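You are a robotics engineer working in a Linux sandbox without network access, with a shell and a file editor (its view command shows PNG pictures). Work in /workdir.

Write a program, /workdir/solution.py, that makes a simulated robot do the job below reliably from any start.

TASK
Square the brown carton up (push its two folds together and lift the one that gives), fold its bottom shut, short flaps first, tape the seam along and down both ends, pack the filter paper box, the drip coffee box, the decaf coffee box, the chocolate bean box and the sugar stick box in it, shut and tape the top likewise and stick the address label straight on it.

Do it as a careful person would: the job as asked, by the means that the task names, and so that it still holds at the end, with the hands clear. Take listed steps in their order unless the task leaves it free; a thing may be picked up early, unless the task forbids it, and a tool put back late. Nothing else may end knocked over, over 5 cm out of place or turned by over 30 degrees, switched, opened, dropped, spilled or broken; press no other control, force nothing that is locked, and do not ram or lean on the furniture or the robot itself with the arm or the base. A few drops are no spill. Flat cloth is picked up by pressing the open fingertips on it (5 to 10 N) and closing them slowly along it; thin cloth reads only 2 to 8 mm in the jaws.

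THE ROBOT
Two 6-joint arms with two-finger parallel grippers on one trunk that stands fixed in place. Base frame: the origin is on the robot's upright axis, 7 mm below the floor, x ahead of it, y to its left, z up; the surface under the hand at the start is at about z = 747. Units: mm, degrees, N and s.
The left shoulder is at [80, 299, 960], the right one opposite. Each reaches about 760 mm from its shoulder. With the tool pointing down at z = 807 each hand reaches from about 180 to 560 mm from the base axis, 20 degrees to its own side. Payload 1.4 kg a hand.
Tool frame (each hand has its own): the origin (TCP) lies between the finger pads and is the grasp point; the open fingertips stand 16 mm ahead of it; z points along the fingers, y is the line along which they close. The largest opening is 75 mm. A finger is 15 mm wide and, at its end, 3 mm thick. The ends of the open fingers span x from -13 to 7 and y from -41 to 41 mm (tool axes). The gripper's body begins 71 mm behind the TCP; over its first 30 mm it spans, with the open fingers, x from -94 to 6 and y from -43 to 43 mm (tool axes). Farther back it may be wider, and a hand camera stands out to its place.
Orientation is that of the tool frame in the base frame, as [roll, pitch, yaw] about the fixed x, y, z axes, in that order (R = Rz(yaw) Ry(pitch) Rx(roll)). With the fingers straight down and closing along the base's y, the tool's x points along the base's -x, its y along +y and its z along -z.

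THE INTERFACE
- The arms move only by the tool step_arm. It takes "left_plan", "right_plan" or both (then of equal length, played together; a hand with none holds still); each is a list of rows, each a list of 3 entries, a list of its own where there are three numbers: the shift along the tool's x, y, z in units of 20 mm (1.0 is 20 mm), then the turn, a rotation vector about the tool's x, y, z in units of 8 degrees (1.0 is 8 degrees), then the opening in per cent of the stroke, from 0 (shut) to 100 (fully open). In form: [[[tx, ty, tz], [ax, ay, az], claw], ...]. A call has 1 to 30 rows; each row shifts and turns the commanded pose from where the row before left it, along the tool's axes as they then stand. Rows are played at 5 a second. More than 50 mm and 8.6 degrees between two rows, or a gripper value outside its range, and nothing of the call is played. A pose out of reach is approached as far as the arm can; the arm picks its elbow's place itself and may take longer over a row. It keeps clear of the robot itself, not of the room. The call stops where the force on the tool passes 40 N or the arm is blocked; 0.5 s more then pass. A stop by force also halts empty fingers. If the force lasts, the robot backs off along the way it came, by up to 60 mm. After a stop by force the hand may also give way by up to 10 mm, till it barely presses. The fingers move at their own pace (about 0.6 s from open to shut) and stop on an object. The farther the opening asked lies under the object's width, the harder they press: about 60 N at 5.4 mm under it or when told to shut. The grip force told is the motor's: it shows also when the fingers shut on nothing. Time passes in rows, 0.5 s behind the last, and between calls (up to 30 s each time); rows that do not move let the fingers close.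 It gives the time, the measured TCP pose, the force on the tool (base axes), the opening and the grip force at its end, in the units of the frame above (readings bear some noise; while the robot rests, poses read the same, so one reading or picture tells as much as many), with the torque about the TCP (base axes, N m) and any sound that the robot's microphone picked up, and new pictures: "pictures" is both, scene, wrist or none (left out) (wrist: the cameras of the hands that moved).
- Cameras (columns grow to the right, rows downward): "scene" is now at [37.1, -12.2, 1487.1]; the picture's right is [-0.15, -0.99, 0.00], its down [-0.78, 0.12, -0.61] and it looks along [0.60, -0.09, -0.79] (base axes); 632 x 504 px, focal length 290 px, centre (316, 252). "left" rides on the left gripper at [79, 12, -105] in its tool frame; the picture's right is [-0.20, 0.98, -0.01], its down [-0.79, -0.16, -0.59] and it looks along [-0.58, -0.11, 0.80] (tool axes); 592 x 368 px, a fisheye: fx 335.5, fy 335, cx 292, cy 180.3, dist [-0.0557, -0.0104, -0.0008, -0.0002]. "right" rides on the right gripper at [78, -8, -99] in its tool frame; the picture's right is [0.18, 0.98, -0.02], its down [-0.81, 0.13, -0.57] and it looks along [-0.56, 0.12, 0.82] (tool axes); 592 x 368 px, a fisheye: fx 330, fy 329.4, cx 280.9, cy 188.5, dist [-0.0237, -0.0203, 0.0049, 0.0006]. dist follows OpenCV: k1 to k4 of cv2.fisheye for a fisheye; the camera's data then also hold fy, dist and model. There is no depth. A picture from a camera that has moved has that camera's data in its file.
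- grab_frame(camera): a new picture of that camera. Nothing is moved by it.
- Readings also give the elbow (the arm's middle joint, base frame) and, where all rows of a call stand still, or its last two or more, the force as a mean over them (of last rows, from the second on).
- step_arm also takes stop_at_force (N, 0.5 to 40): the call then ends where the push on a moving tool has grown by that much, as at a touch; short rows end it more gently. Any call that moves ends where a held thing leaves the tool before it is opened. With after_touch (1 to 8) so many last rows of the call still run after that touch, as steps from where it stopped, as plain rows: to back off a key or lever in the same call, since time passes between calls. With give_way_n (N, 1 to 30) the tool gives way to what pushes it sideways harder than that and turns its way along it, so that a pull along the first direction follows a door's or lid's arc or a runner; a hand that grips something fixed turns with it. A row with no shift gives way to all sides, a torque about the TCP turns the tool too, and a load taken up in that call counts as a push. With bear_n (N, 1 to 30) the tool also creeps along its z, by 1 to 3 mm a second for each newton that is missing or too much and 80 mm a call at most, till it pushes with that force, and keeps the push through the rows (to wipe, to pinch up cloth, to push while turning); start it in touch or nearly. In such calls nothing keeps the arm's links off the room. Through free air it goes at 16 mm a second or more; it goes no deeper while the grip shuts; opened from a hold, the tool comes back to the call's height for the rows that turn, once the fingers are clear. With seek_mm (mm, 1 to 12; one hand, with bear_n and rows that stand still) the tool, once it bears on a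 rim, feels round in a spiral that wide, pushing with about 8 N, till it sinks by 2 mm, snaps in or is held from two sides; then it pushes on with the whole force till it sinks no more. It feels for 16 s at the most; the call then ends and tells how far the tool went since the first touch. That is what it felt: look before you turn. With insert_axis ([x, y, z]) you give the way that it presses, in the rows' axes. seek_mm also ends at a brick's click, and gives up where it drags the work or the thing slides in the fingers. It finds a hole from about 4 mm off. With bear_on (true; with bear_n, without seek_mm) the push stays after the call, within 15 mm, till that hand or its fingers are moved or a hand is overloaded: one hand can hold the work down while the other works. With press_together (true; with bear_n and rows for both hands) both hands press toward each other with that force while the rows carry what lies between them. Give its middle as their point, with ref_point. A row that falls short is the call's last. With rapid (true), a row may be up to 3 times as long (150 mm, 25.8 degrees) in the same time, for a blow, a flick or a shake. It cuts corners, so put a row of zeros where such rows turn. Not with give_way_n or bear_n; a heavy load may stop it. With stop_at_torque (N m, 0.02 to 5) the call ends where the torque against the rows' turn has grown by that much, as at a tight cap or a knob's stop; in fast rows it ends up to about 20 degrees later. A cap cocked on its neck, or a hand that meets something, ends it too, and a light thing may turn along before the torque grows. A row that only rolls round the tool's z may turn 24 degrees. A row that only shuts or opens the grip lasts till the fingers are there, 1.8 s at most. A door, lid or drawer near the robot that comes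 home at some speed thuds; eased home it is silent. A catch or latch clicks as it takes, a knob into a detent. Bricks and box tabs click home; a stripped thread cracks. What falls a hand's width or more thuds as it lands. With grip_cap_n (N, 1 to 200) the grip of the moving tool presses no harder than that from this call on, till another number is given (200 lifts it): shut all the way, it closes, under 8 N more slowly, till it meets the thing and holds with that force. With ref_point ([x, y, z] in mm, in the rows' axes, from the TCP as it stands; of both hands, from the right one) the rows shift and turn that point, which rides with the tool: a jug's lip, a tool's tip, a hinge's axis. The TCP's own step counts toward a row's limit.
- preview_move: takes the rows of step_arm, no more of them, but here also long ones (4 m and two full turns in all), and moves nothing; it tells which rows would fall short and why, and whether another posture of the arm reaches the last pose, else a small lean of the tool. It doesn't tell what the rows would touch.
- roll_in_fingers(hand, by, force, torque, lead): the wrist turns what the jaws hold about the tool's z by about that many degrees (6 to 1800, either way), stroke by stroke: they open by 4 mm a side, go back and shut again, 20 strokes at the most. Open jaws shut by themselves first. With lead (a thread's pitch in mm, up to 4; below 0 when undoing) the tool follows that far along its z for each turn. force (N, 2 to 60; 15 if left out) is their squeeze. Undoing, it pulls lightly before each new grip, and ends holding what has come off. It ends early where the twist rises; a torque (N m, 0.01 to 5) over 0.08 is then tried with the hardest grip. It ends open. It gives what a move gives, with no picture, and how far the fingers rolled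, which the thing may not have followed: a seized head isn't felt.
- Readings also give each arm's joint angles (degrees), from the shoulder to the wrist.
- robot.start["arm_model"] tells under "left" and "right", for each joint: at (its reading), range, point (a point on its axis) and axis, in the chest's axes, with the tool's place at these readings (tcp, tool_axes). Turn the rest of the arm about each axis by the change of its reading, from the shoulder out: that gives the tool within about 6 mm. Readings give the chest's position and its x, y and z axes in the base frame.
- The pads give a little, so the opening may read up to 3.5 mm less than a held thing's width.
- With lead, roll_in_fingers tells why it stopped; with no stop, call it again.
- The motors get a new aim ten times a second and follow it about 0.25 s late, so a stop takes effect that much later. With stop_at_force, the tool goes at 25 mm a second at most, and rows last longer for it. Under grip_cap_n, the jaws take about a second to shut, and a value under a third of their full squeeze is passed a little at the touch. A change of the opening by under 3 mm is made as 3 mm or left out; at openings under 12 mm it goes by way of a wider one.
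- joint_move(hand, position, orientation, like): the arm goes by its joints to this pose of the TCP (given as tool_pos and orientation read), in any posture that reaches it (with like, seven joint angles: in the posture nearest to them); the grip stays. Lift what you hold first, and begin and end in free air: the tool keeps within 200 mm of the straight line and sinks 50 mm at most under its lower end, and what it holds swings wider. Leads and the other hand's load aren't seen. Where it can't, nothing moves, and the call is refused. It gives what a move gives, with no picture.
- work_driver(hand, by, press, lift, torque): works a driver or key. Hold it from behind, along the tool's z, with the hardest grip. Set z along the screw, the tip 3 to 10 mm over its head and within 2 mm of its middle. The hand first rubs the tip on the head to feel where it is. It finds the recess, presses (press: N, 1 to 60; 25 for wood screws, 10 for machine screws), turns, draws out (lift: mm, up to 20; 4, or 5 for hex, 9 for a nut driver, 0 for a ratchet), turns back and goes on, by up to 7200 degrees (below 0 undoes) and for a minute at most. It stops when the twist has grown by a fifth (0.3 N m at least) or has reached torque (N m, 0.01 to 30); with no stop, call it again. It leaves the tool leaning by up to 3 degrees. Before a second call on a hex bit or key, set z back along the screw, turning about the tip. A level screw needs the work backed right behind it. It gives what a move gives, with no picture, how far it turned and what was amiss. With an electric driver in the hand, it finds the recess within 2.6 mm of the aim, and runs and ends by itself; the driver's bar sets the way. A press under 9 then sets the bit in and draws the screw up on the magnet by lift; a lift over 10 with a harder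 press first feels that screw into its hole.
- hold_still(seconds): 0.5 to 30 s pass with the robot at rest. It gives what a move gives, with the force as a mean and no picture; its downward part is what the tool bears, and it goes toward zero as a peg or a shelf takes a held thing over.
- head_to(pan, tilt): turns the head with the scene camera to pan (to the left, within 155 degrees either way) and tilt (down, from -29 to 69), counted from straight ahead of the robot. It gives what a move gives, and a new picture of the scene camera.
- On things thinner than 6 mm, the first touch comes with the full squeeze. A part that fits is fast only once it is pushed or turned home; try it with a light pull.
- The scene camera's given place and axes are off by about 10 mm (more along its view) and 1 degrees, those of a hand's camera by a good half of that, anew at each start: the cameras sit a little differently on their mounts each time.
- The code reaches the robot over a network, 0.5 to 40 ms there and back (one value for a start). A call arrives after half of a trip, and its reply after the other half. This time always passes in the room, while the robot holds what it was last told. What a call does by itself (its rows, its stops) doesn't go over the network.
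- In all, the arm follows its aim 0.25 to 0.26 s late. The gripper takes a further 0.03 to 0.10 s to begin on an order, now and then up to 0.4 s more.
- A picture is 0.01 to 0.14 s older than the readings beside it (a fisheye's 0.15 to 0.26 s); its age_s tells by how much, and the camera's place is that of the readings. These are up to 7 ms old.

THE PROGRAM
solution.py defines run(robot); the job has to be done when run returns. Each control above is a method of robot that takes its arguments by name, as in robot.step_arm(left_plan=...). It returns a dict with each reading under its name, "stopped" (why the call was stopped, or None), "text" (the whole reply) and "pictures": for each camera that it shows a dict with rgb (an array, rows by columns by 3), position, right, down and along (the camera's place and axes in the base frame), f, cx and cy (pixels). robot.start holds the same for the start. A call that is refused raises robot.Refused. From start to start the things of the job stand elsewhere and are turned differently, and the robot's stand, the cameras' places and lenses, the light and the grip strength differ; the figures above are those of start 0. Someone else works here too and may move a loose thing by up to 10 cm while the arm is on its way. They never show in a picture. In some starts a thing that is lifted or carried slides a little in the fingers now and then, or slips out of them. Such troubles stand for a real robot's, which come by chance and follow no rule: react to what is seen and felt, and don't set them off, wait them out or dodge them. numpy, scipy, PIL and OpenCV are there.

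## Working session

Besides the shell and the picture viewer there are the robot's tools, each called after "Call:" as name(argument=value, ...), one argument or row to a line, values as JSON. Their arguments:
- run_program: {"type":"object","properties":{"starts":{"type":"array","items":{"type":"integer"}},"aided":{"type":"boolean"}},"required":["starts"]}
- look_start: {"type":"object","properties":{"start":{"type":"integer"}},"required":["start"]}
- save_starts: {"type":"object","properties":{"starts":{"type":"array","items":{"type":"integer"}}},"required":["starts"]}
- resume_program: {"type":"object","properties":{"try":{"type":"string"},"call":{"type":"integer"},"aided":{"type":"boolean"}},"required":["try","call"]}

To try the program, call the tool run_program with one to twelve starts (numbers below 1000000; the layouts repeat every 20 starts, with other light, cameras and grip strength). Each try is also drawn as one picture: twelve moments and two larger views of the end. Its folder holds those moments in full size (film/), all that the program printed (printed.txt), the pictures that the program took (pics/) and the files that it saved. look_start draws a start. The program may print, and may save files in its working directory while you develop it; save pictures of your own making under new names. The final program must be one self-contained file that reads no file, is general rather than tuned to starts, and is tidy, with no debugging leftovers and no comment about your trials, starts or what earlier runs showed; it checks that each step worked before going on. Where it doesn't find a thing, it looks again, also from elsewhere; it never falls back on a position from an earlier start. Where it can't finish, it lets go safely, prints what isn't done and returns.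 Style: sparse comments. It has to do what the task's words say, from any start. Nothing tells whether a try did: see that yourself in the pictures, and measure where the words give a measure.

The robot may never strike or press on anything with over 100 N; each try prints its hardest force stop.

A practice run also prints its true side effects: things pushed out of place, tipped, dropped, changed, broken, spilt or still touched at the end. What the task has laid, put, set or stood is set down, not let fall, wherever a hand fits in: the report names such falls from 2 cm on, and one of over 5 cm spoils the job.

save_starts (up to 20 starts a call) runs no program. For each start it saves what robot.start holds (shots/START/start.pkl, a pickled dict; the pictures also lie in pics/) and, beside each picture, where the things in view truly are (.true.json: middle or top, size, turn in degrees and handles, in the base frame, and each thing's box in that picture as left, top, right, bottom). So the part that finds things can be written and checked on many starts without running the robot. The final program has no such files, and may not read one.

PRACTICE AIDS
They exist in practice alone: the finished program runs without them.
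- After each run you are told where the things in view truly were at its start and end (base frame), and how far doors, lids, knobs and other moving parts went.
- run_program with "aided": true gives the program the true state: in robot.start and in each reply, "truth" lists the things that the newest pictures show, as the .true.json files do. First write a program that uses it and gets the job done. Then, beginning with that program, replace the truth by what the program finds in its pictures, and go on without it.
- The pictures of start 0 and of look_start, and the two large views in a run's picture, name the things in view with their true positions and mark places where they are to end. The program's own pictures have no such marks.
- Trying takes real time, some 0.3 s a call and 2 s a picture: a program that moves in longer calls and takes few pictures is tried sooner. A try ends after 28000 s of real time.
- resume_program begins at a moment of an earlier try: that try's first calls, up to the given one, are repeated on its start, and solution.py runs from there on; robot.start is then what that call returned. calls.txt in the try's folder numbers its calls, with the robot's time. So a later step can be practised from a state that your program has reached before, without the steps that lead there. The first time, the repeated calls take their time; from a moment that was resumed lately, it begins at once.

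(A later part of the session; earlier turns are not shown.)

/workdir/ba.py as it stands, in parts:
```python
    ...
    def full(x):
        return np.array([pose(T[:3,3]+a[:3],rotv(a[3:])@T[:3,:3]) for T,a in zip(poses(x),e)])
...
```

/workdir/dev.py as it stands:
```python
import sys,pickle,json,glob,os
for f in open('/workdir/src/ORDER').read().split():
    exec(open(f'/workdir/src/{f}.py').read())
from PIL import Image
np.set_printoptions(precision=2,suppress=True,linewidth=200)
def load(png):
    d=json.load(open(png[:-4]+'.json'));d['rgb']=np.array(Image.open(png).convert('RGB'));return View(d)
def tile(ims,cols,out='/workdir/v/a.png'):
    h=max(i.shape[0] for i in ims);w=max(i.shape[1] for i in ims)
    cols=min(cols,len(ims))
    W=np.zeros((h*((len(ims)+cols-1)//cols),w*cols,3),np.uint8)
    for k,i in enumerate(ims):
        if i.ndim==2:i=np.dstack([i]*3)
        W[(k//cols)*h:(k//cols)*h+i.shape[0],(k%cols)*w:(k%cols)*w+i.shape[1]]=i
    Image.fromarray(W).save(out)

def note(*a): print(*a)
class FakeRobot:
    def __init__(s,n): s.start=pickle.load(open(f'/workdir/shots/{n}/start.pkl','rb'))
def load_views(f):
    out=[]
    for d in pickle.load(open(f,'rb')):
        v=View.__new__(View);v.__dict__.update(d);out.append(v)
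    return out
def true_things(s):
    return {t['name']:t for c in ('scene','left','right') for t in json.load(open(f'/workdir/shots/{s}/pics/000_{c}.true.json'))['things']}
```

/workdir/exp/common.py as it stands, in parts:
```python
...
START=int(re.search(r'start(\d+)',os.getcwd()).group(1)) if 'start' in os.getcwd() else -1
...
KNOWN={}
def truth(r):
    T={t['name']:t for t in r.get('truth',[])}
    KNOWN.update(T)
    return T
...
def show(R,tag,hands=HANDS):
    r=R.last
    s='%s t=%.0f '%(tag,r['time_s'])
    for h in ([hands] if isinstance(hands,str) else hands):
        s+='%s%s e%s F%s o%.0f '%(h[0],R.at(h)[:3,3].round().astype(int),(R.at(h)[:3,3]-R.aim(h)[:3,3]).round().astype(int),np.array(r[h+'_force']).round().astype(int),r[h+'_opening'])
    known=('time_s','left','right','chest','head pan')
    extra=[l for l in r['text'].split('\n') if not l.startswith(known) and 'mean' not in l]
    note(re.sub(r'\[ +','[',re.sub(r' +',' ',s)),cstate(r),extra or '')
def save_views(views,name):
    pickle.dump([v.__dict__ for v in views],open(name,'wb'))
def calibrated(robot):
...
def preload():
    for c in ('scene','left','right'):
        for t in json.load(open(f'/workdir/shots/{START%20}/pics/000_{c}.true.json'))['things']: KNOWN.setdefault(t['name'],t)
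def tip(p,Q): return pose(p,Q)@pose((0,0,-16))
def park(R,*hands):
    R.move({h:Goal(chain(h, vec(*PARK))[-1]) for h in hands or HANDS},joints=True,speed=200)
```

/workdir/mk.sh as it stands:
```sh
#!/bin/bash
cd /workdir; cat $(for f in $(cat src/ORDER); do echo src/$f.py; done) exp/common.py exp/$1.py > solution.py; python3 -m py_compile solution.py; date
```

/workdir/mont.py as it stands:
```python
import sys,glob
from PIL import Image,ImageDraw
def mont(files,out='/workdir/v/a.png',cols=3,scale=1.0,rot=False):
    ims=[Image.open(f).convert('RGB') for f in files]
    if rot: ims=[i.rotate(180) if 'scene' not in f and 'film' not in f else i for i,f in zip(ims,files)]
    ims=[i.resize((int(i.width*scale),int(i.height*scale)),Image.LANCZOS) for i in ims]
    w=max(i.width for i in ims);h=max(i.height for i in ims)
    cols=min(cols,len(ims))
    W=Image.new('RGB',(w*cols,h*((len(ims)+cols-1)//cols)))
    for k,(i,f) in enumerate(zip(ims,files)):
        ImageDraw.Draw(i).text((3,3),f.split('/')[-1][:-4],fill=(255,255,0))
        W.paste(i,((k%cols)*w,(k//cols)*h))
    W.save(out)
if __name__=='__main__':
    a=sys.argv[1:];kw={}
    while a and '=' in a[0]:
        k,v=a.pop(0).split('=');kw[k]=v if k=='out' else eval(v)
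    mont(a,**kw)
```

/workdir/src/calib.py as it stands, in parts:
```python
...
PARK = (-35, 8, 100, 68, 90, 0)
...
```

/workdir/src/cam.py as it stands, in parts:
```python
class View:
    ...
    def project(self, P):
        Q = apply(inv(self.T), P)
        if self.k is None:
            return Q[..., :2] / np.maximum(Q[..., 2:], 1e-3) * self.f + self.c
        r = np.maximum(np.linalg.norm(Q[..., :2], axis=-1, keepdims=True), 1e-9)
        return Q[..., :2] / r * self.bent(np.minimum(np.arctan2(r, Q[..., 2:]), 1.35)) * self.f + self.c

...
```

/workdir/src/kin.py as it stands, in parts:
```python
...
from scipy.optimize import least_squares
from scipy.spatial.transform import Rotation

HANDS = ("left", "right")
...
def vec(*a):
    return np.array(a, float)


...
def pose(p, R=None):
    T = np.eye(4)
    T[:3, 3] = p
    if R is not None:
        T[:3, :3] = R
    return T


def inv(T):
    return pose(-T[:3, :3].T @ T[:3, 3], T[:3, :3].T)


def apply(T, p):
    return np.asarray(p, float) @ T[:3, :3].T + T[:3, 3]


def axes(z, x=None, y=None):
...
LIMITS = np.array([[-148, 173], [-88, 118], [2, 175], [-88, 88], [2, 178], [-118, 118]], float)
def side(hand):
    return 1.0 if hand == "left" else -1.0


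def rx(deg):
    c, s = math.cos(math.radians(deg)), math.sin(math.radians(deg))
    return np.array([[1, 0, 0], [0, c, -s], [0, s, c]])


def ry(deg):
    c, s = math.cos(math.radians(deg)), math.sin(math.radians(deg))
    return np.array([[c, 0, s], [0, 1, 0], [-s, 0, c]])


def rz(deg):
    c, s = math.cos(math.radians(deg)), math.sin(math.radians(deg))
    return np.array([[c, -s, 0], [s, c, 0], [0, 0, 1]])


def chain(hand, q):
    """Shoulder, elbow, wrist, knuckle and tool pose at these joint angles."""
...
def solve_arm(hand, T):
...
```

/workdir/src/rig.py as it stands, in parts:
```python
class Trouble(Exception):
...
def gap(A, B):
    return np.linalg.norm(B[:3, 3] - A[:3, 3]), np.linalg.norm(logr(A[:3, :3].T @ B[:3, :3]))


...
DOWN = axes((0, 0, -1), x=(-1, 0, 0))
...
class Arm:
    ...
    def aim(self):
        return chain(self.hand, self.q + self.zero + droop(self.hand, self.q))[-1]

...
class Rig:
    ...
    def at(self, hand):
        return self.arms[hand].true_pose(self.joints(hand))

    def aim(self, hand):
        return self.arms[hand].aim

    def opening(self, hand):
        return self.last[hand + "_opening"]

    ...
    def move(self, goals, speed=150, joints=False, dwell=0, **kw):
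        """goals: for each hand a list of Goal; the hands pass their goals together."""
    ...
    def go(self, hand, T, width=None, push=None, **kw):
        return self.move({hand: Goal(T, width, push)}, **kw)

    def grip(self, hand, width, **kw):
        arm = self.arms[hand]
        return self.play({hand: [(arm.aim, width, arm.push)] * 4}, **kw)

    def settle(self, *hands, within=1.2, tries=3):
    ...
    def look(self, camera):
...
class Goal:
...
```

```bash
cd /workdir && python3 - <<'E'
from dev import *
def tool(roller,seam,lean,th,gx=-40):
    # seam: azimuth of near->far; lean>0: handle leads
    Rg=rz(seam)@ry(90-lean)@rx(90)
    G=pose(roller,Rg)@pose((-155,48,0))
    return G@pose((gx,-18,0),ry(-th)@DOWN)
print(tool((400,0,900),0,0,30).round(2))
for th in (15,30,45):
  for z in (860,937):
    print('th',th,'z',z)
    for seam in (0,20,40,60):
        c=vec(400,0,z);d=rz(seam)[:,0]
        print('  seam',seam,[[int(solve_arm('right',tool(c+s*d,seam,l,th))[1]) for l in (-20,0,20,45,70,90)] for s in (125,0,-125)])
E
cat > exp/e7.py <<'E'
def run(robot):
    R=calibrated(robot);preload()
    g=KNOWN['red tape gun'];note(g)
    G=pose(np.array(g['centre'])-(0,0,4),rz(g['yaw']))
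    V=[]
    def shoot(h,cam,target,roll=None):
        best=None
        for a in range(-180,180,10):
            C=pose(cam,axes(vec(*target)-cam,x=(0.01,1,0))@rz(a))
            T=C@inv(R.arms[h].mount)
            q,m=solve_arm(h,T)
            m=min(m,(apply(T,(0,0,16))[2]-G[2,3]-70))
            if best is None or m>best[0]: best=(m,T)
        if best[0]<0: note('skip',cam,best[0]);return
        R.go(h,best[1],75,joints=True,dwell=3);V.append(R.look(h))
    for c,t in (((150,-40,230),(150,-40,0)),((60,-20,230),(60,-20,0)),((-20,-40,230),(40,-20,0)),((100,-170,190),(120,-40,0)),((100,110,190),(120,-30,0)),((-30,100,200),(60,0,0)),((-30,-140,200),(60,-20,0))):
        shoot('right',apply(G,c),apply(G,t))
    th=30
    H=pose((-50,-18,0),ry(-th)@DOWN)
    R.go('right',pose((0,0,80))@G@H,50,joints=True);R.go('right',G@H,speed=60);R.settle('right');show(R,'at','right')
    R.grip('right',0,pictures='both');show(R,'grip','right');note(R.last['right_wrist_torque'],truth(R.last).get('red tape gun'))
    R.go('right',pose((0,0,120))@G@H,speed=60,dwell=3,pictures='both');show(R,'lift','right');note(R.last['right_wrist_torque'],truth(R.last).get('red tape gun'))
    W=pose((400,0,860),rz(30)@ry(90-45)@rx(90))@pose((-155,48,0))
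    R.go('right',W@H,speed=100,joints=True,dwell=3,pictures='both');show(R,'work','right');note(R.last['right_wrist_torque'],truth(R.last).get('red tape gun'),W[:3,3],(R.at('right')@inv(H))[:3,3])
    for c in ((130,-30,-200),(60,10,-220),(150,70,-170)):
        shoot('left',apply(W,c),apply(W,(130,-30,0)))
    park(R,'left')
    save_views(V,'gun.pkl')
E
./mk.sh e7
```

```text
[[  -0.      1.     -0.    430.  ]
 [   0.5     0.      0.87    0.  ]
 [   0.87    0.     -0.5  1095.  ]
 [   0.      0.      0.      1.  ]]
th 15 z 860
  seam 0 [[-21, -16, -10, 0, 15, -12], [-31, -25, -16, -3, 0, -42], [-44, -35, -25, -10, -20, -78]]
  seam 20 [[-76, -36, 8, 12, 12, -2], [-25, 13, 12, 12, 11, -31], [4, 13, 12, 11, -9, -101]]
  seam 40 [[-113, -82, -47, -39, -25, -45], [-55, -52, -38, -20, -17, -20], [-51, -33, -25, -18, -10, -2]]
  seam 60 [[-132, -104, -75, -63, -67, -70], [-78, -64, -66, -55, -43, -40], [-68, -70, -50, -39, -31, -26]]
th 15 z 937
  seam 0 [[-25, -16, -10, 0, 15, 6], [-31, -25, -16, -3, 12, -7], [-44, -35, -25, -10, 0, -19]]
  seam 20 [[-86, -49, -6, 12, 12, 11], [-33, -6, 12, 12, 11, -2], [-11, 9, 12, 11, 5, -63]]
  seam 40 [[-122, -92, -59, -47, -38, -53], [-64, -59, -60, -35, -31, -31], [-69, -50, -41, -35, -27, -18]]
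  seam 60 [[-139, -113, -84, -70, -75, -78], [-86, -71, -74, -77, -54, -48], [-75, -78, -68, -53, -43, -36]]
th 30 z 860
  seam 0 [[-42, 0, 0, 6, 16, -21], [-6, -7, -6, 0, 1, -54], [-17, -19, -18, -11, -8, -73]]
  seam 20 [[-87, -42, 9, 27, 27, -10], [-28, 6, 27, 27, 8, -47], [-2, 21, 27, 17, -11, -136]]
  seam 40 [[-119, -78, -33, 18, 9, 1], [-61, -37, -9, 18, 8, -13], [-50, -20, -7, -1, 0, 3]]
  seam 60 [[-137, -102, -64, -38, -35, -55], [-83, -52, -50, -30, -27, -32], [-58, -58, -37, -28, -24, -23]]
th 30 z 937
  seam 0 [[-56, -15, 0, 6, 16, 1], [-6, -7, -6, 0, 11, -11], [-17, -19, -18, -11, 5, -17]]
  seam 20 [[-100, -58, -8, 27, 27, 7], [-42, -22, 25, 27, 17, -9], [-21, 4, 26, 27, 6, -59]]
  seam 40 [[-130, -92, -49, 6, 9, 3], [-74, -44, -37, 1, 8, -25], [-58, -40, -24, -19, -20, -14]]
  seam 60 [[-146, -114, -78, -46, -57, -62], [-95, -66, -57, -49, -40, -42], [-65, -66, -58, -44, -37, -34]]
th 45 z 860
  seam 0 [[-62, -13, 3, 7, 16, -27], [-15, -2, -3, -1, 1, -57], [-6, -13, -17, -18, -7, -55]]
  seam 20 [[-99, -49, 8, 25, 26, -20], [-40, -2, 24, 24, 1, -70], [-11, 15, 22, 20, -30, -118]]
  seam 40 [[-126, -78, -24, 31, 22, -6], [-68, -30, 5, 29, 14, -33], [-45, -13, 5, 15, 9, 9]]
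  seam 60 [[-140, -98, -52, -1, 12, -41], [-87, -50, -36, -3, -3, -25], [-51, -49, -22, -14, -15, -18]]
th 45 z 937
  seam 0 [[-78, -33, 3, 7, 16, -1], [-23, -2, -3, -1, 10, -12], [-6, -13, -17, -18, -7, -11]]
  seam 20 [[-113, -67, -12, 25, 26, 2], [-57, -23, 19, 24, 14, -16], [-41, -2, 21, 20, -2, -69]]
  seam 40 [[-138, -95, -43, 28, 22, 10], [-83, -44, -18, 25, 14, -3], [-52, -38, -12, -2, -12, -9]]
  seam 60 [[-152, -113, -69, -23, 12, -50], [-101, -67, -43, -21, -18, -35], [-57, -56, -45, -31, -30, -30]]
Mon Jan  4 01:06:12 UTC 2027
```

Call:
run_program(
  starts=[0],
  aided=true,
)

```text
start 0: the program ran to its end; ended at 71 s after 35 calls; force stops 0; side effects: none; picture: runs/009_start0/film.png
truly, at the start (base frame, mm): brown carton middle [436.0, 54.0, 748.0], turned -94.0 degrees; filter paper box middle [618.0, 102.0, 761.0], turned 123.0 degrees; brown carton inside top [392.0, 57.0, 825.0], turned -94.0 degrees; drip coffee box middle [556.0, 224.0, 767.0], turned -10.0 degrees; decaf coffee box middle [620.0, 367.0, 767.0], turned 90.0 degrees; chocolate bean box middle [439.0, 298.0, 764.0], turned 178.0 degrees; sugar stick box middle [324.0, 360.0, 762.0], turned 8.0 degrees; address label middle [374.0, -428.0, 822.0], turned -94.0 degrees; brown carton back bottom flap middle [338.0, -90.0, 758.0], turned to 0.0 degrees (shut 90.0, open 0.0); brown carton front bottom flap middle [348.0, 60.0, 748.0], turned to 0.0 degrees (shut 90.0, open 0.0); brown carton back wall middle [427.0, -95.0, 758.0], turned to 178.0 degrees (shut 90.0, open 0.0); brown carton left bottom flap middle [354.0, 95.0, 755.0], turned to 0.0 degrees (shut 90.0, open 0.0); brown carton left wall middle [439.0, 89.0, 755.0], turned to 2.0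 degrees (shut 90.0, open 0.0); brown carton back top flap middle [516.0, -101.0, 758.0], turned to 0.0 degrees (shut 90.0, open 0.0); brown carton front top flap middle [525.0, 49.0, 748.0], turned to 0.0 degrees (shut 90.0, open 0.0); brown carton left top flap middle [523.0, 84.0, 755.0], turned to 0.0 degrees (shut 90.0, open 0.0)
truly, at the end (base frame, mm): filter paper box middle [618.0, 102.0, 761.0], turned 123.0 degrees; brown carton inside top [311.0, 215.0, 825.0], turned -85.0 degrees; drip coffee box middle [556.0, 232.0, 767.0], turned -18.0 degrees; decaf coffee box middle [620.0, 367.0, 767.0], turned 90.0 degrees; chocolate bean box middle [429.0, 359.0, 764.0], turned -177.0 degrees; sugar stick box middle [324.0, 360.0, 762.0], turned 8.0 degrees; address label middle [374.0, -428.0, 822.0], turned -94.0 degrees; brown carton left wall middle [352.0, 254.0, 755.0], turned to 2.0 degrees (shut 90.0, open 0.0); brown carton right bottom flap middle [288.0, 27.0, 751.0], turned to -0.0 degrees (shut 90.0, open 0.0); brown carton left bottom flap middle [267.0, 246.0, 755.0], turned to 0.0 degrees (shut 90.0, open 0.0); red tape gun middle [416.0, -105.0, 776.0], turned 19.0 degrees; brown carton back bottom flap middle [281.0, 61.0, 758.0], turned to 0.0 degrees (shut 90.0, open 0.0); brown carton right wall middle [373.0, 35.0, 751.0], turned to 2.0 degrees (shut 90.0, open 0.0); brown carton left top flap middle [436.0, 262.0, 755.0], turned to 0.0 degrees (shut 90.0, open 0.0); brown carton back wall middle [369.0, 70.0, 758.0], turned to 178.0 degrees (shut 90.0, open 0.0); brown carton front bottom flap middle [267.0, 211.0, 748.0], turned to 0.0 degrees (shut 90.0, open 0.0)
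truly, parts that move: brown carton back bottom flap turns from 90 (shut) to 0 (open) degrees: 0 at the start, 0 to 0 on the way, 0 at the end; brown carton front bottom flap turns from 90 (shut) to 0 (open) degrees: 0 at the start, 0 to 0 on the way, 0 at the end; brown carton back wall turns from 90 (shut) to 0 (open) degrees: 178 at the start, 178 to 178 on the way, 178 at the end; brown carton left bottom flap turns from 90 (shut) to 0 (open) degrees: 0 at the start, 0 to 0 on the way, 0 at the end; brown carton left wall turns from 90 (shut) to 0 (open) degrees: 2 at the start, 2 to 2 on the way, 2 at the end; brown carton back top flap turns from 90 (shut) to 0 (open) degrees: 0 at the start, 0 to 0 on the way, 0 at the end; brown carton front top flap turns from 90 (shut) to 0 (open) degrees: 0 at the start, 0 to 0 on the way, 0 at the end; brown carton left top flap turns from 90 (shut) to 0 (open) degrees: 0 at the start, 0 to 0 on the way, 0 at the end
```

```bash
cd /workdir && ./L 1 400; ls runs/009_start0/pics/*.png; python3 mont.py cols=3 scale=0.8 runs/009_start0/pics/*_right.png
```

```text
runs/009_start0
{'name': 'red tape gun', 'centre': [468.0, -283.0, 776.0], 'size': [307.0, 125.0, 58.0], 'yaw': 6.0, 'tilt': 0, 'foot_top_z': [747.0, 805.0], 'handles': [[377.0, -311.0, 776.0]]}
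at t=48 r[418 -306 770] e[-2 0 -2] F[0 0 1] o50  C[355 219 748] y-85 t0 lw=2  
grip t=49 r[418 -306 770] e[-2 0 -2] F[0 1 0] o0  C[355 219 748] y-85 t0 lw=2  
[0.0, 0.02, -0.04] {'name': 'red tape gun', 'centre': [416.0, -105.0, 776.0], 'size': [307.0, 125.0, 58.0], 'yaw': 19.0, 'tilt': 0, 'foot_top_z': [747.0, 805.0], 'handles': [[333.0, -152.0, 776.0]]}
lift t=53 r[419 -306 892] e[-1 0 0] F[0 1 -1] o0  C[355 219 748] y-85 t0 lw=2  
[0.01, 0.0, 0.0] {'name': 'red tape gun', 'centre': [416.0, -105.0, 776.0], 'size': [307.0, 125.0, 58.0], 'yaw': 19.0, 'tilt': 0, 'foot_top_z': [747.0, 805.0], 'handles': [[333.0, -152.0, 776.0]]}
work t=58 r[292 -62 1029] e[-1 0 2] F[-1 0 -1] o0  C[355 219 748] y-85 t0 bw=178 lw=2 rw=2  
[0.0, -0.02, 0.04] {'name': 'red tape gun', 'centre': [416.0, -105.0, 776.0], 'size': [307.0, 125.0, 58.0], 'yaw': 19.0, 'tilt': 0, 'foot_top_z': [747.0, 805.0], 'handles': [[333.0, -152.0, 776.0]]} [ 334.5  -37.8 1003.5] [ 333.   -37.6 1005.9]
runs/009_start0/pics/000_left.png
runs/009_start0/pics/000_right.png
runs/009_start0/pics/000_scene.png
runs/009_start0/pics/004_scene.png
runs/009_start0/pics/005_scene.png
runs/009_start0/pics/008_right.png
runs/009_start0/pics/010_right.png
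runs/009_start0/pics/012_right.png
runs/009_start0/pics/016_right.png
runs/009_start0/pics/020_right.png
runs/009_start0/pics/023_right.png
runs/009_start0/pics/025_right.png
runs/009_start0/pics/032_right.png
runs/009_start0/pics/032_scene.png
runs/009_start0/pics/033_right.png
runs/009_start0/pics/033_scene.png
runs/009_start0/pics/034_right.png
runs/009_start0/pics/034_scene.png
runs/009_start0/pics/036_left.png
runs/009_start0/pics/039_left.png
runs/009_start0/pics/041_left.png
```

View /workdir/v/a.png

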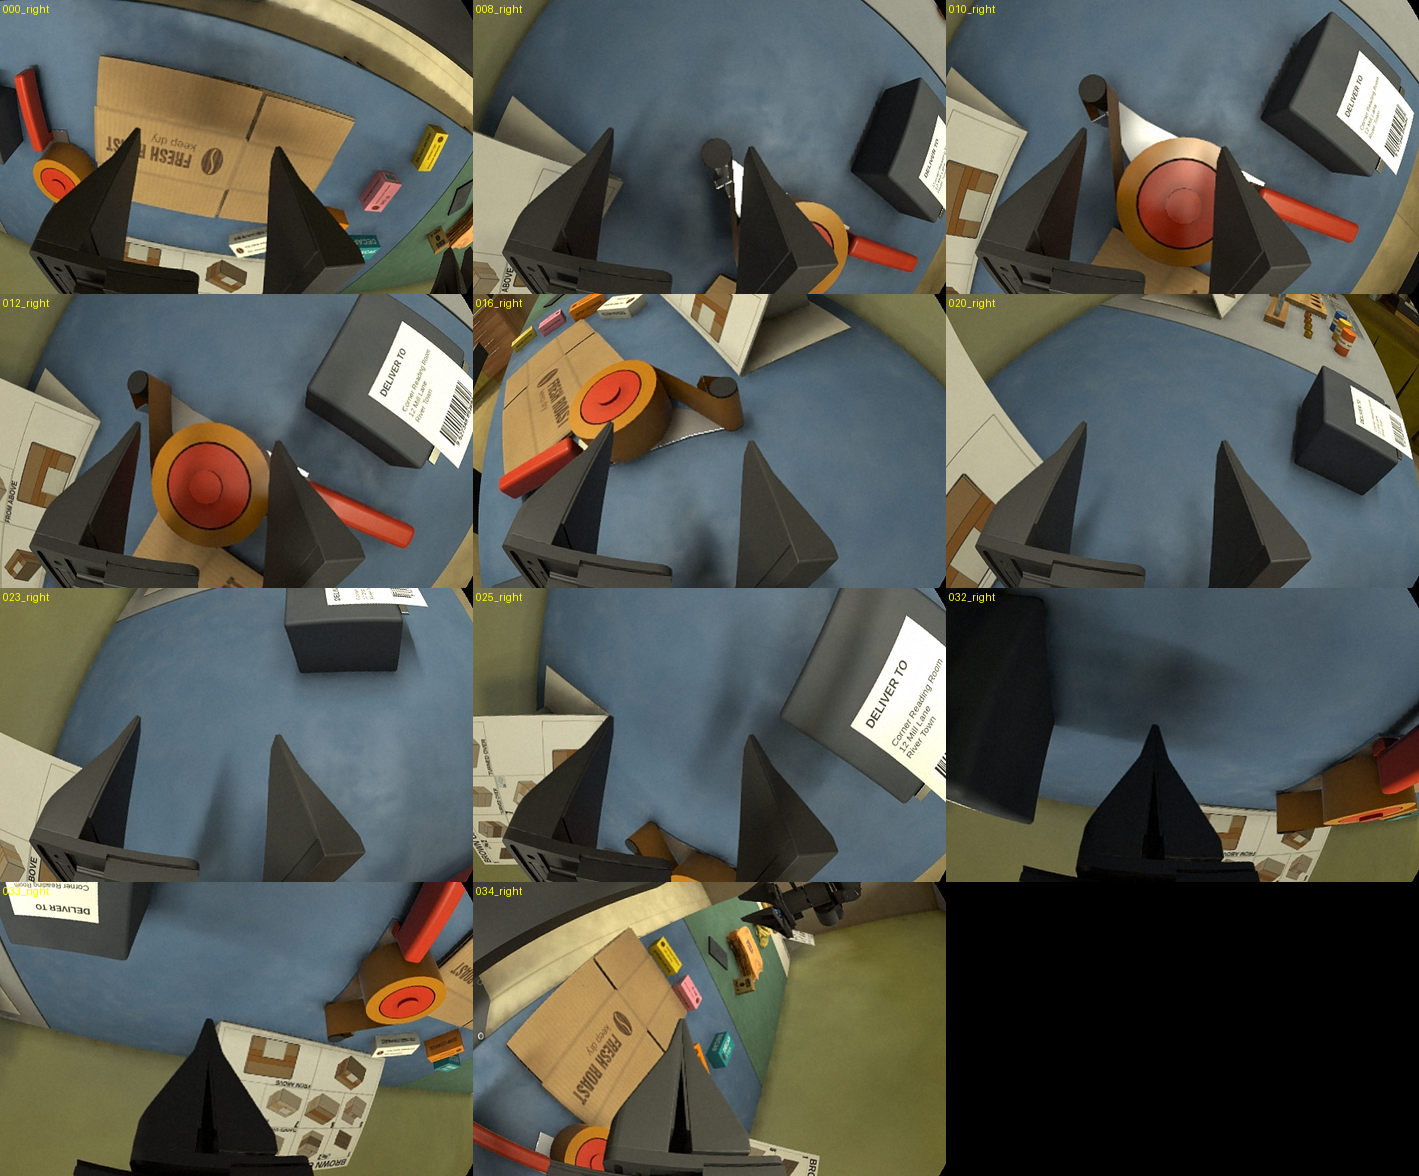

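```bash
cd /workdir && cat >> dev.py <<'E'

def ortho(v,F,xr,yr,z,s=3,grid=20):
    X,Y=np.meshgrid(np.arange(xr[0],xr[1],1/s),np.arange(yr[1],yr[0],-1/s))
    P=apply(F,np.dstack([X,Y,np.full_like(X,z)]))
    uv=v.project(P).astype(np.float32)
    im=cv2.remap(v.rgb,uv[...,0],uv[...,1],cv2.INTER_CUBIC)
    im=(255*(im/255.)**0.7).astype(np.uint8)
    if grid:
        for x in range(-(-xr[0]//grid)*grid,xr[1],grid):
            cv2.putText(im,str(x),(int((x-xr[0])*s)-10,10),0,0.35,(255,255,0))
            for y in range(-(-yr[0]//grid)*grid,yr[1],grid):
                cv2.circle(im,(int((x-xr[0])*s),int((yr[1]-y)*s)),1,(0,255,0),-1)
                cv2.putText(im,str(y),(0,int((yr[1]-y)*s)+4),0,0.35,(255,255,0))
    return im
E
python3 - <<'E'
from dev import *
V=load_views('runs/009_start0/gun.pkl')
G=pose((468,-283,772),rz(6))
a=[ortho(V[0],G,(80,190),(-80,30),26,4),ortho(V[1],G,(80,190),(-80,30),26,4),ortho(V[2],G,(80,190),(-80,30),26,4)]
b=ortho(V[1],G,(-160,170),(-70,70),16,4)
tile([np.hstack(a),b],1)
E
```

```text
(no output)
```

View /workdir/v/a.png

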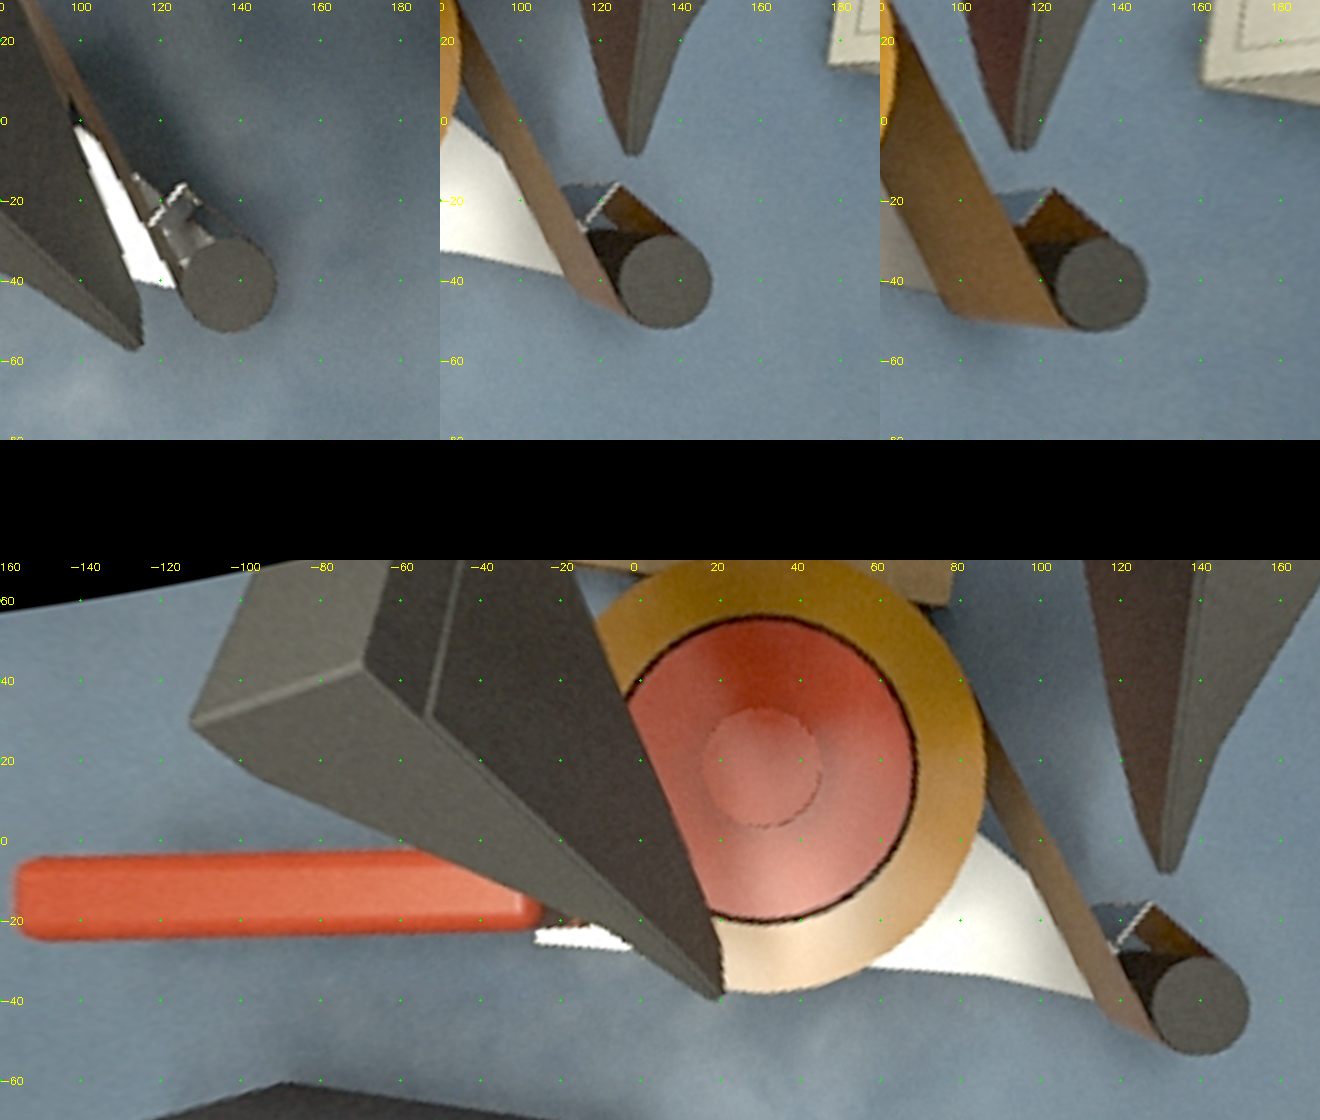

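```bash
cd /workdir && python3 - <<'E'
from dev import *
V=load_views('runs/008_start0/grip.pkl')
ims=[]
for i in (0,3,2):
    v=V[i];T=chain('left',v.hands['left'][0])[-1]
    print(apply(inv(T),v.T[:3,3]))
    if i==0: F=T@pose((0,0,0),np.column_stack([(1,0,0),(0,0,-1),(0,1,0)]));xr=(-170,130)
    else: F=T@pose((-44,0,0),np.column_stack([(0,1,0),(0,0,-1),(-1,0,0)]));xr=(-90,90)
    ims.append(ortho(v,F,xr,(-30,300),0,2))
tile([np.hstack(ims)],1)
E
```

```text
[  15.18 -408.47  -63.73]
[-409.42  -11.63  -62.13]
[-409.7   -12.43  -62.14]
```

View /workdir/v/a.png

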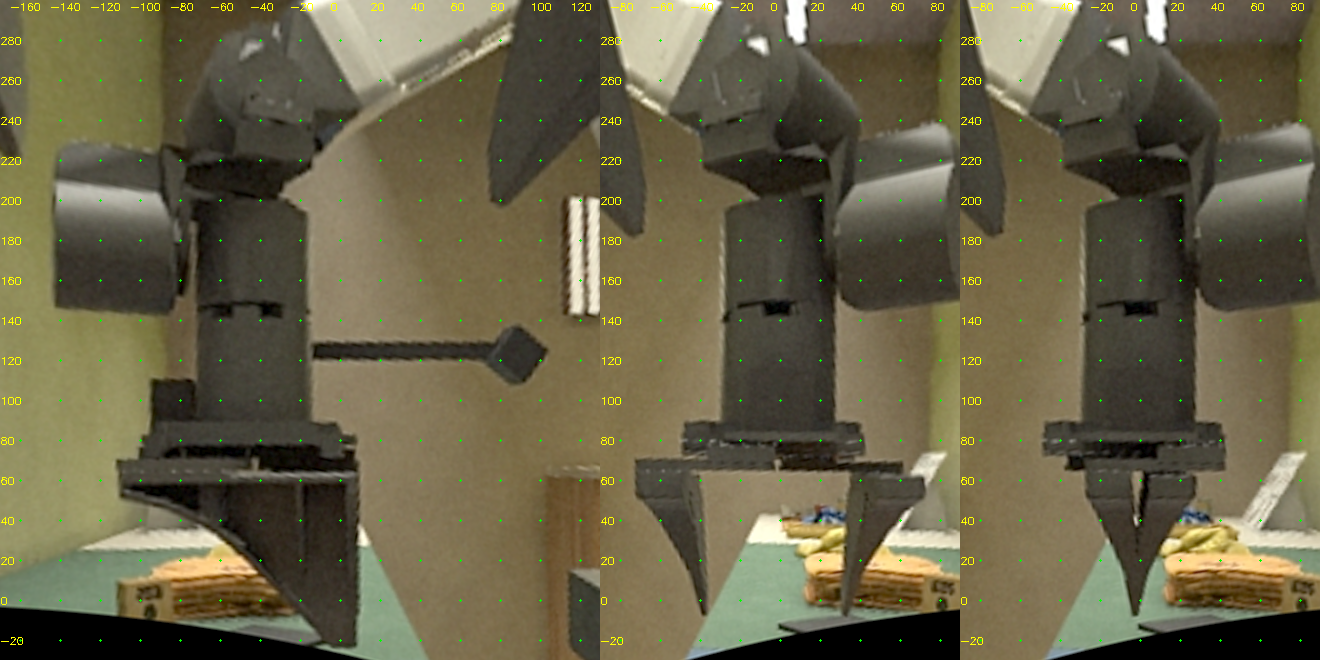

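```bash
cd /workdir && python3 - <<'E'
from dev import *
for s in (0,12):
    V=pickle.load(open(f'cal/{s}_fitted.pkl','rb'))
    print(type(V),len(V))
E
cat recal.py
cat > src/plan.py <<'E'


class Block:
    def __init__(self, T, size):
        self.T, self.size = T, np.asarray(size, float)

    def distance(self, P):
        d = np.abs(apply(inv(self.T), P)) - self.size / 2
        return np.linalg.norm(np.maximum(d, 0), axis=-1) + np.minimum(d.max(-1), 0)

    def corners(self):
        return apply(self.T, (np.indices((2, 2, 2)).reshape(3, 8).T - 0.5) * self.size)

    def balls(self, step=35):
        grid = np.meshgrid(*[np.linspace(-s / 2, s / 2, 2 + int(s / step)) for s in self.size])
        return np.c_[apply(self.T, np.reshape(grid, (3, -1)).T), np.full(grid[0].size, 3.0)]


class Balls:
    def __init__(self, balls):
        self.balls = balls

    def distance(self, P):
        return (cdist(P, self.balls[:, :3]) - self.balls[:, 3]).min(1)


FINGER = np.array([[5, -14, 2], [-2, -14, 2], [5, -5, 2.5], [-9, -5, 2.5], [4, 5, 3], [-19, 5, 3], [3, 20, 4], [-14, 20, 4],
                   [-32, 20, 4], [0, 38, 7], [-25, 38, 7], [-50, 40, 7], [-6, 58, 13], [-30, 58, 13], [-58, 58, 13],
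                   [-85, 61, 12]], float)
PALM = np.array([[x, y, -79, 11] for x in (-4, -44, -84) for y in (-33, 0, 33)]
                + [[-44, 0, -z, 31] for z in (105, 135, 166)]
                + [[-83, 0, -100, 14], [15, 0, -122, 9], [50, 0, -122, 9], [87, 0, -116, 26]], float)
PLATE = Block(pose((-60, 0, 880)), (430, 820, 32))


def moved(T, balls):
    return np.c_[apply(T, balls[:, :3]), balls[:, 3]]


def hand_balls(width):
    x, h, r = FINGER.T
    return np.vstack([np.c_[x, s * (width / 2 + r), -h, r] for s in (1, -1)] + [PALM])


def arm_balls(hand, q, tool_balls):
    shoulder, elbow, wrist, knuckle, T = chain(hand, q)
    out = -(rz(-side(hand) * q[0]) @ ry(q[1] + q[2] + q[3]))[:, 0]
    motor = knuckle + 0.15 * (wrist - knuckle)
    links = [np.r_[motor + d * out, 34] for d in (52, 76)]
    links += [np.r_[wrist + s * (elbow - wrist), 38] for s in (0, 0.2, 0.4, 0.6, 0.8, 1)]
    links += [np.r_[elbow + s * (shoulder - elbow), 40] for s in (0.25, 0.5)]
    return np.vstack([moved(T, tool_balls), links])


def room(balls, obstacles):
    return min((o.distance(balls[:, :3]) - balls[:, 3]).min() for o in obstacles)


def route(hand, a, b, tool_balls, obstacles, margin=22):
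    """Joint-space way from a to b that keeps clear; near its ends it may be as tight as they are."""
    ends = [(chain(hand, q)[-1], room(arm_balls(hand, q, tool_balls), obstacles) - 2) for q in (a, b)]

    def free(p, q):
        n = 2 + int(np.abs((q - p) * (1.3, 1.3, 1, 0.8, 0.7, 0.6)).max() / 2.5)
        for s in sorted(np.linspace(0, 1, n), key=lambda s: abs(s - 0.5)):
            shoulder, elbow, _, _, T = chain(hand, p + s * (q - p))
            need = min([margin] + [c + 0.15 * np.dot(gap(T, E), (1, 2)) for E, c in ends])
            balls = arm_balls(hand, p + s * (q - p), tool_balls)
            own = Balls(np.array([np.r_[shoulder + k * (elbow - shoulder), 48] for k in np.linspace(-0.1, 1, 7)]))
            if room(balls, obstacles) < need or room(balls[:len(tool_balls)], [own]) < 0:
                return False
        return True

    def length(way):
        return sum(np.linalg.norm((q - p) * (1.3, 1.3, 1, 0.8, 0.7, 0.4)) for p, q in zip(way, way[1:]))

    if free(a, b):
        return [b]
    dice = np.random.default_rng(0)
    low, high = np.maximum(LIMITS[:, 0], (-70, -45, 30, -80, 0, -118)) + 4, LIMITS[:, 1] - 4
    trees = [[[a]], [[b]]]
    for attempt in range(1500):
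        grown, other = trees[attempt % 2], trees[1 - attempt % 2]
        stem = grown[dice.integers(len(grown)) if attempt > 20 else 0]
        q = stem[-1] + dice.uniform(0, 0.5) * (other[0][0] - stem[-1]) + dice.normal((0, -6, -4, 0, 0, 0), 12)
        q = np.clip(q, low, high)
        if not free(stem[-1], q):
            continue
        grown.append(stem + [q])
        for twig in sorted(other, key=lambda t: length([q, t[-1]]))[:2]:
            if free(q, twig[-1]):
                way = (grown[-1] + twig[::-1])[::-1 if attempt % 2 else 1]
                short, i = [], 0
                while i < len(way) - 1:
                    i = next(j for j in range(len(way) - 1, i, -1) if j == i + 1 or free(way[i], way[j]))
                    short.append(way[i])
                return short
    raise Trouble("the %s arm finds no free way" % hand)
E
sed -i 's/^from scipy.spatial.transform import Rotation/from scipy.spatial.distance import cdist\nfrom scipy.spatial.transform import Rotation/' src/kin.py; echo "kin cam rig calib plan" > src/ORDER
python3 - <<'E'
from dev import *
d=pickle.load(open('cal/0.pkl','rb'))
v=load('runs/009_start0/pics/005_scene.png');v.T=v.T@d['head']
tile([ortho(v,np.eye(4),(-100,300),(-500,500),893,0.8,50),ortho(v,np.eye(4),(100,950),(-700,700),743,0.6,100)],2)
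E
```

```text
<class 'list'> 25
<class 'list'> 25
from dev import *
np.set_printoptions(precision=1)
for s in map(int,sys.argv[1:]):
    R=Rig(FakeRobot(s));views=load_views(f'cal/{s}_views.pkl')
    t=time.time();X=fit_calibration(R,views);print(s,'cpu',time.time()-t)
    pickle.dump({'head':R.head,'points':X,**{h:(R.arms[h].zero,R.arms[h].mount) for h in HANDS}},open(f'cal/{s}.pkl','wb'))
    pickle.dump([v.__dict__ for v in views],open(f'cal/{s}_fitted.pkl','wb'))
    T=true_things(s);z0=T['sugar stick box']['foot_top_z'][0]
    c=T['brown carton inside'];C=pose((c['top'][0],c['top'][1],z0),rz(c['yaw']+90))@pose((44.5,-75,0))
    L=apply(inv(C),X);m=(np.abs(L[:,0])<45)&(np.abs(L[:,1]+75)<100)&(np.abs(L[:,2])<40)
    print('   print height',m.sum(),np.median(L[m,2]).round(1))
```

View /workdir/v/a.png

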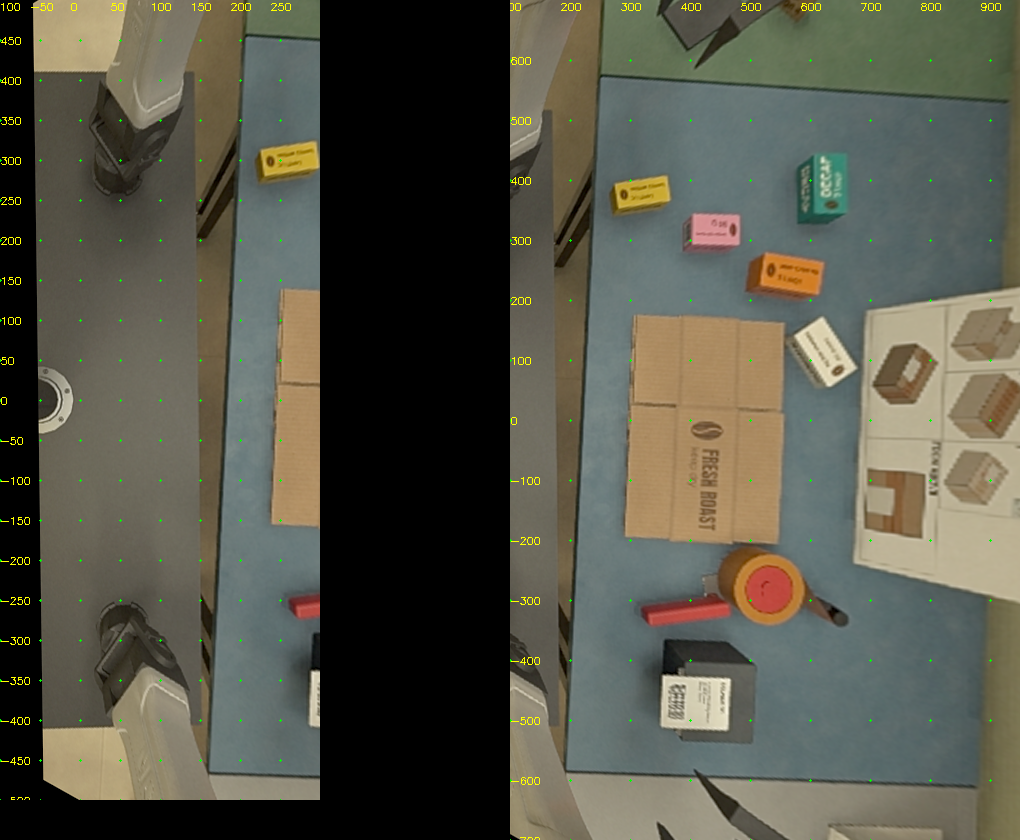

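```bash
cd /workdir && cat >> exp/common.py <<'E'
DZ={0:-4}.get(START,-4)
def tpose(n):
    t=KNOWN[n];return pose(np.array(t['centre'])+(0,0,DZ),rz(t['yaw']))
def table_z(): return json.load(open(f'/workdir/shots/{START%20}/pics/000_scene.true.json')) and min(t['foot_top_z'][0] for n,t in KNOWN.items() if 'foot_top_z' in t and 'box' in n)+DZ
def blocks(skip=()):
    B=[PLATE,Block(pose((600,0,table_z()-50)),(1400,3000,100))]
    for n,t in KNOWN.items():
        if (n.endswith('box') or 'gun' in n) and not any(s in n for s in skip): B.append(Block(tpose(n),t['size']))
    B.append(Block(tpose('address label')@pose((0,20,-37)),(120,145,75)))
    return B
def travel(R,h,T,obs,width=None,held=None,speed=200,**kw):
    o=HANDS[1-HANDS.index(h)]
    w=max(R.opening(h),width or 0)
    balls=hand_balls(w) if held is None else np.vstack([hand_balls(w),held])
    other=Balls(arm_balls(o,solve_arm(o,R.at(o))[0],hand_balls(R.opening(o))))
    way=route(h,solve_arm(h,R.aim(h))[0],solve_arm(h,T)[0],balls,obs+[other])
    return R.move({h:[Goal(chain(h,q)[-1],width) for q in way]},joints=True,speed=speed,**kw)
def home(R,h,obs,**kw): travel(R,h,chain(h,vec(*PARK))[-1],obs,**kw)
def shoot(R,h,cam,target,obs):
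    best=None
    for a in range(-180,180,10):
      for tilt in (0,12):
        T=pose(cam,axes(vec(*target)-cam,x=(0.01,1,0))@rz(a)@rx(-tilt))@inv(R.arms[h].mount)
        q,m=solve_arm(h,T)
        if m>0: m=min(m,room(arm_balls(h,q,hand_balls(75)),obs)-15,15)+tilt*0.1
        if best is None or m>best[0]: best=(m,T)
    if best[0]<1.5: note('skip view',cam);return
    travel(R,h,best[1],obs,75,dwell=3);return R.look(h)
ROLLER=vec(140,-47,0)
GUN=np.array([[x,-18,0,18] for x in range(-140,-20,25)]+[[31+35*math.cos(a),12+35*math.sin(a),0,32] for a in np.arange(0,6.28,0.8)]+[[110,-30,0,28],[140,-47,15,14],[140,-47,-15,14]],float)
def gun_at(roller,seam,lean): return pose(roller,rz(seam)@ry(90-lean)@rx(90))@pose(-ROLLER)
def gshow(R,H,tag):
    show(R,tag)
    g=truth(R.last).get('red tape gun');G=R.at('right')@inv(H)
    note('    tq',R.last['right_wrist_torque'],'roller',apply(G,ROLLER).round(),*(['cerr',apply(inv(G),np.array(g['centre'])+(0,0,DZ)).round(),'herr',(apply(inv(G),np.array(g['handles'][0])+(0,0,DZ))-(-94,-18,0)).round(),'tilt',g['tilt']] if g else []))
E
cat > exp/e8.py <<'E'
def run(robot):
    R=calibrated(robot);preload()
    G=tpose('red tape gun');z0=table_z()
    th=35
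    H=pose((-50,-18,0),ry(-th)@DOWN)
    travel(R,'right',pose((0,0,60))@G@H,blocks(),50);R.go('right',G@H,speed=60);R.settle('right')
    R.grip('right',0,pictures='both');gshow(R,H,'grip')
    R.go('right',pose((0,0,100))@G@H,speed=60,dwell=3,pictures='both');gshow(R,H,'lift')
    C=tpose('brown carton')@pose((0,0,-1),rz(90))
    seam=20;d=rz(seam)[:,0]
    p0=apply(C,(70,-130,12+12))
    held=moved(inv(H),GUN)
    W=gun_at(p0+(0,0,40),seam,45)
    travel(R,'right',W@H,blocks(['gun']),held=held,speed=100,dwell=3,pictures='both');gshow(R,H,'work')
    obs=blocks(['gun'])+[Balls(moved(W,GUN))]
    V=[shoot(R,'left',apply(W,c),apply(W,(130,-30,0)),obs) for c in ((90,10,-230),)]
    L=tip(apply(C,(20,20,10)),rz(-70)@ry(-15)@DOWN)
    travel(R,'left',pose((0,0,40))@L,obs,75);R.go('left',L,speed=50);R.go('left',L,push=(0,0,-10),pictures='wrist');show(R,'pin')
    R.go('right',gun_at(p0,seam,45)@H,speed=30,dwell=2,pictures='scene');gshow(R,H,'touch')
    for s in (0,30,60,90,120):
        R.go('right',gun_at(p0-s*d,seam,45)@H,push=(0,0,-3),speed=30,dwell=2,pictures='scene');gshow(R,H,'pull %d'%s);V.append(R.look('left'))
    for lean in (20,0):
        R.go('right',gun_at(p0-120*d,seam,lean)@H,push=(0,0,-3),speed=30,dwell=2,pictures='scene');gshow(R,H,'lean %d'%lean);V.append(R.look('left'))
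    for up in (20,50,80):
        R.go('right',gun_at(p0-120*d+(0,0,up),seam,20)@H,speed=30,dwell=2,pictures='scene');gshow(R,H,'up %d'%up);V.append(R.look('left'))
    save_views([v for v in V if v],'gun.pkl')
E
./mk.sh e8
```

```text
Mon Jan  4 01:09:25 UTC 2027
```

Call:
run_program(
  starts=[0],
  aided=true,
)

```text
start 0: the program ran to its end; ended at 58 s after 37 calls; force stops 0; side effects: mo carton left is still touched; mo gun is still touched; picture: runs/010_start0/film.png
truly, at the start (base frame, mm): brown carton middle [436.0, 54.0, 748.0], turned -94.0 degrees; filter paper box middle [618.0, 102.0, 761.0], turned 123.0 degrees; brown carton inside top [392.0, 57.0, 825.0], turned -94.0 degrees; drip coffee box middle [556.0, 224.0, 767.0], turned -10.0 degrees; decaf coffee box middle [620.0, 367.0, 767.0], turned 90.0 degrees; chocolate bean box middle [439.0, 298.0, 764.0], turned 178.0 degrees; sugar stick box middle [324.0, 360.0, 762.0], turned 8.0 degrees; address label middle [374.0, -428.0, 822.0], turned -94.0 degrees; brown carton back bottom flap middle [338.0, -90.0, 758.0], turned to 0.0 degrees (shut 90.0, open 0.0); brown carton front bottom flap middle [348.0, 60.0, 748.0], turned to 0.0 degrees (shut 90.0, open 0.0); brown carton back wall middle [427.0, -95.0, 758.0], turned to 178.0 degrees (shut 90.0, open 0.0); brown carton left bottom flap middle [354.0, 95.0, 755.0], turned to 0.0 degrees (shut 90.0, open 0.0); brown carton left wall middle [439.0, 89.0, 755.0], turned to 2.0 degrees (shut 90.0, open 0.0); brown carton back top flap middle [516.0, -101.0, 758.0], turned to 0.0 degrees (shut 90.0, open 0.0); brown carton front top flap middle [525.0, 49.0, 748.0], turned to 0.0 degrees (shut 90.0,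 open 0.0); brown carton left top flap middle [523.0, 84.0, 755.0], turned to 0.0 degrees (shut 90.0, open 0.0)
truly, at the end (base frame, mm): brown carton middle [436.0, 54.0, 748.0], turned -94.0 degrees; filter paper box middle [618.0, 102.0, 761.0], turned 123.0 degrees; brown carton inside top [392.0, 57.0, 825.0], turned -94.0 degrees; drip coffee box middle [556.0, 224.0, 767.0], turned -10.0 degrees; chocolate bean box middle [439.0, 298.0, 764.0], turned 178.0 degrees; sugar stick box middle [324.0, 360.0, 762.0], turned 8.0 degrees; address label middle [374.0, -428.0, 822.0], turned -94.0 degrees; brown carton left wall middle [439.0, 89.0, 755.0], turned to 2.0 degrees (shut 90.0, open 0.0); brown carton left top flap middle [523.0, 84.0, 755.0], turned to 0.0 degrees (shut 90.0, open 0.0); brown carton front top flap middle [525.0, 49.0, 748.0], turned to 0.0 degrees (shut 90.0, open 0.0); red tape gun middle [378.0, -130.0, 982.0], turned 13.0 degrees; brown carton left bottom flap middle [354.0, 94.0, 755.0], turned to 0.0 degrees (shut 90.0, open 0.0); brown carton front bottom flap middle [348.0, 60.0, 748.0], turned to 0.0 degrees (shut 90.0, open 0.0); brown carton back wall middle [427.0, -95.0, 758.0], turned to 178.0 degrees (shut 90.0, open 0.0); brown carton back top flap middle [516.0, -101.0, 757.0], turned to 0.5 degrees (shut 90.0, open 0.0); brown carton back bottom flap middle [338.0, -90.0, 758.0], turned to 0.0 degrees (shut 90.0, open 0.0)
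truly, parts that move: brown carton back bottom flap turns from 90 (shut) to 0 (open) degrees: 0 at the start, 0 to 0 on the way, 0 at the end; brown carton front bottom flap turns from 90 (shut) to 0 (open) degrees: 0 at the start, 0 to 0 on the way, 0 at the end; brown carton back wall turns from 90 (shut) to 0 (open) degrees: 178 at the start, 178 to 178 on the way, 178 at the end; brown carton left bottom flap turns from 90 (shut) to 0 (open) degrees: 0 at the start, 0 to 0 on the way, 0 at the end; brown carton left wall turns from 90 (shut) to 0 (open) degrees: 2 at the start, 2 to 2 on the way, 2 at the end; brown carton back top flap turns from 90 (shut) to 0 (open) degrees: 0 at the start, 0 to 0.5 on the way, 0.5 at the end; brown carton front top flap turns from 90 (shut) to 0 (open) degrees: 0 at the start, 0 to 0 on the way, 0 at the end; brown carton left top flap turns from 90 (shut) to 0 (open) degrees: 0 at the start, 0 to 0 on the way, 0 at the end
```

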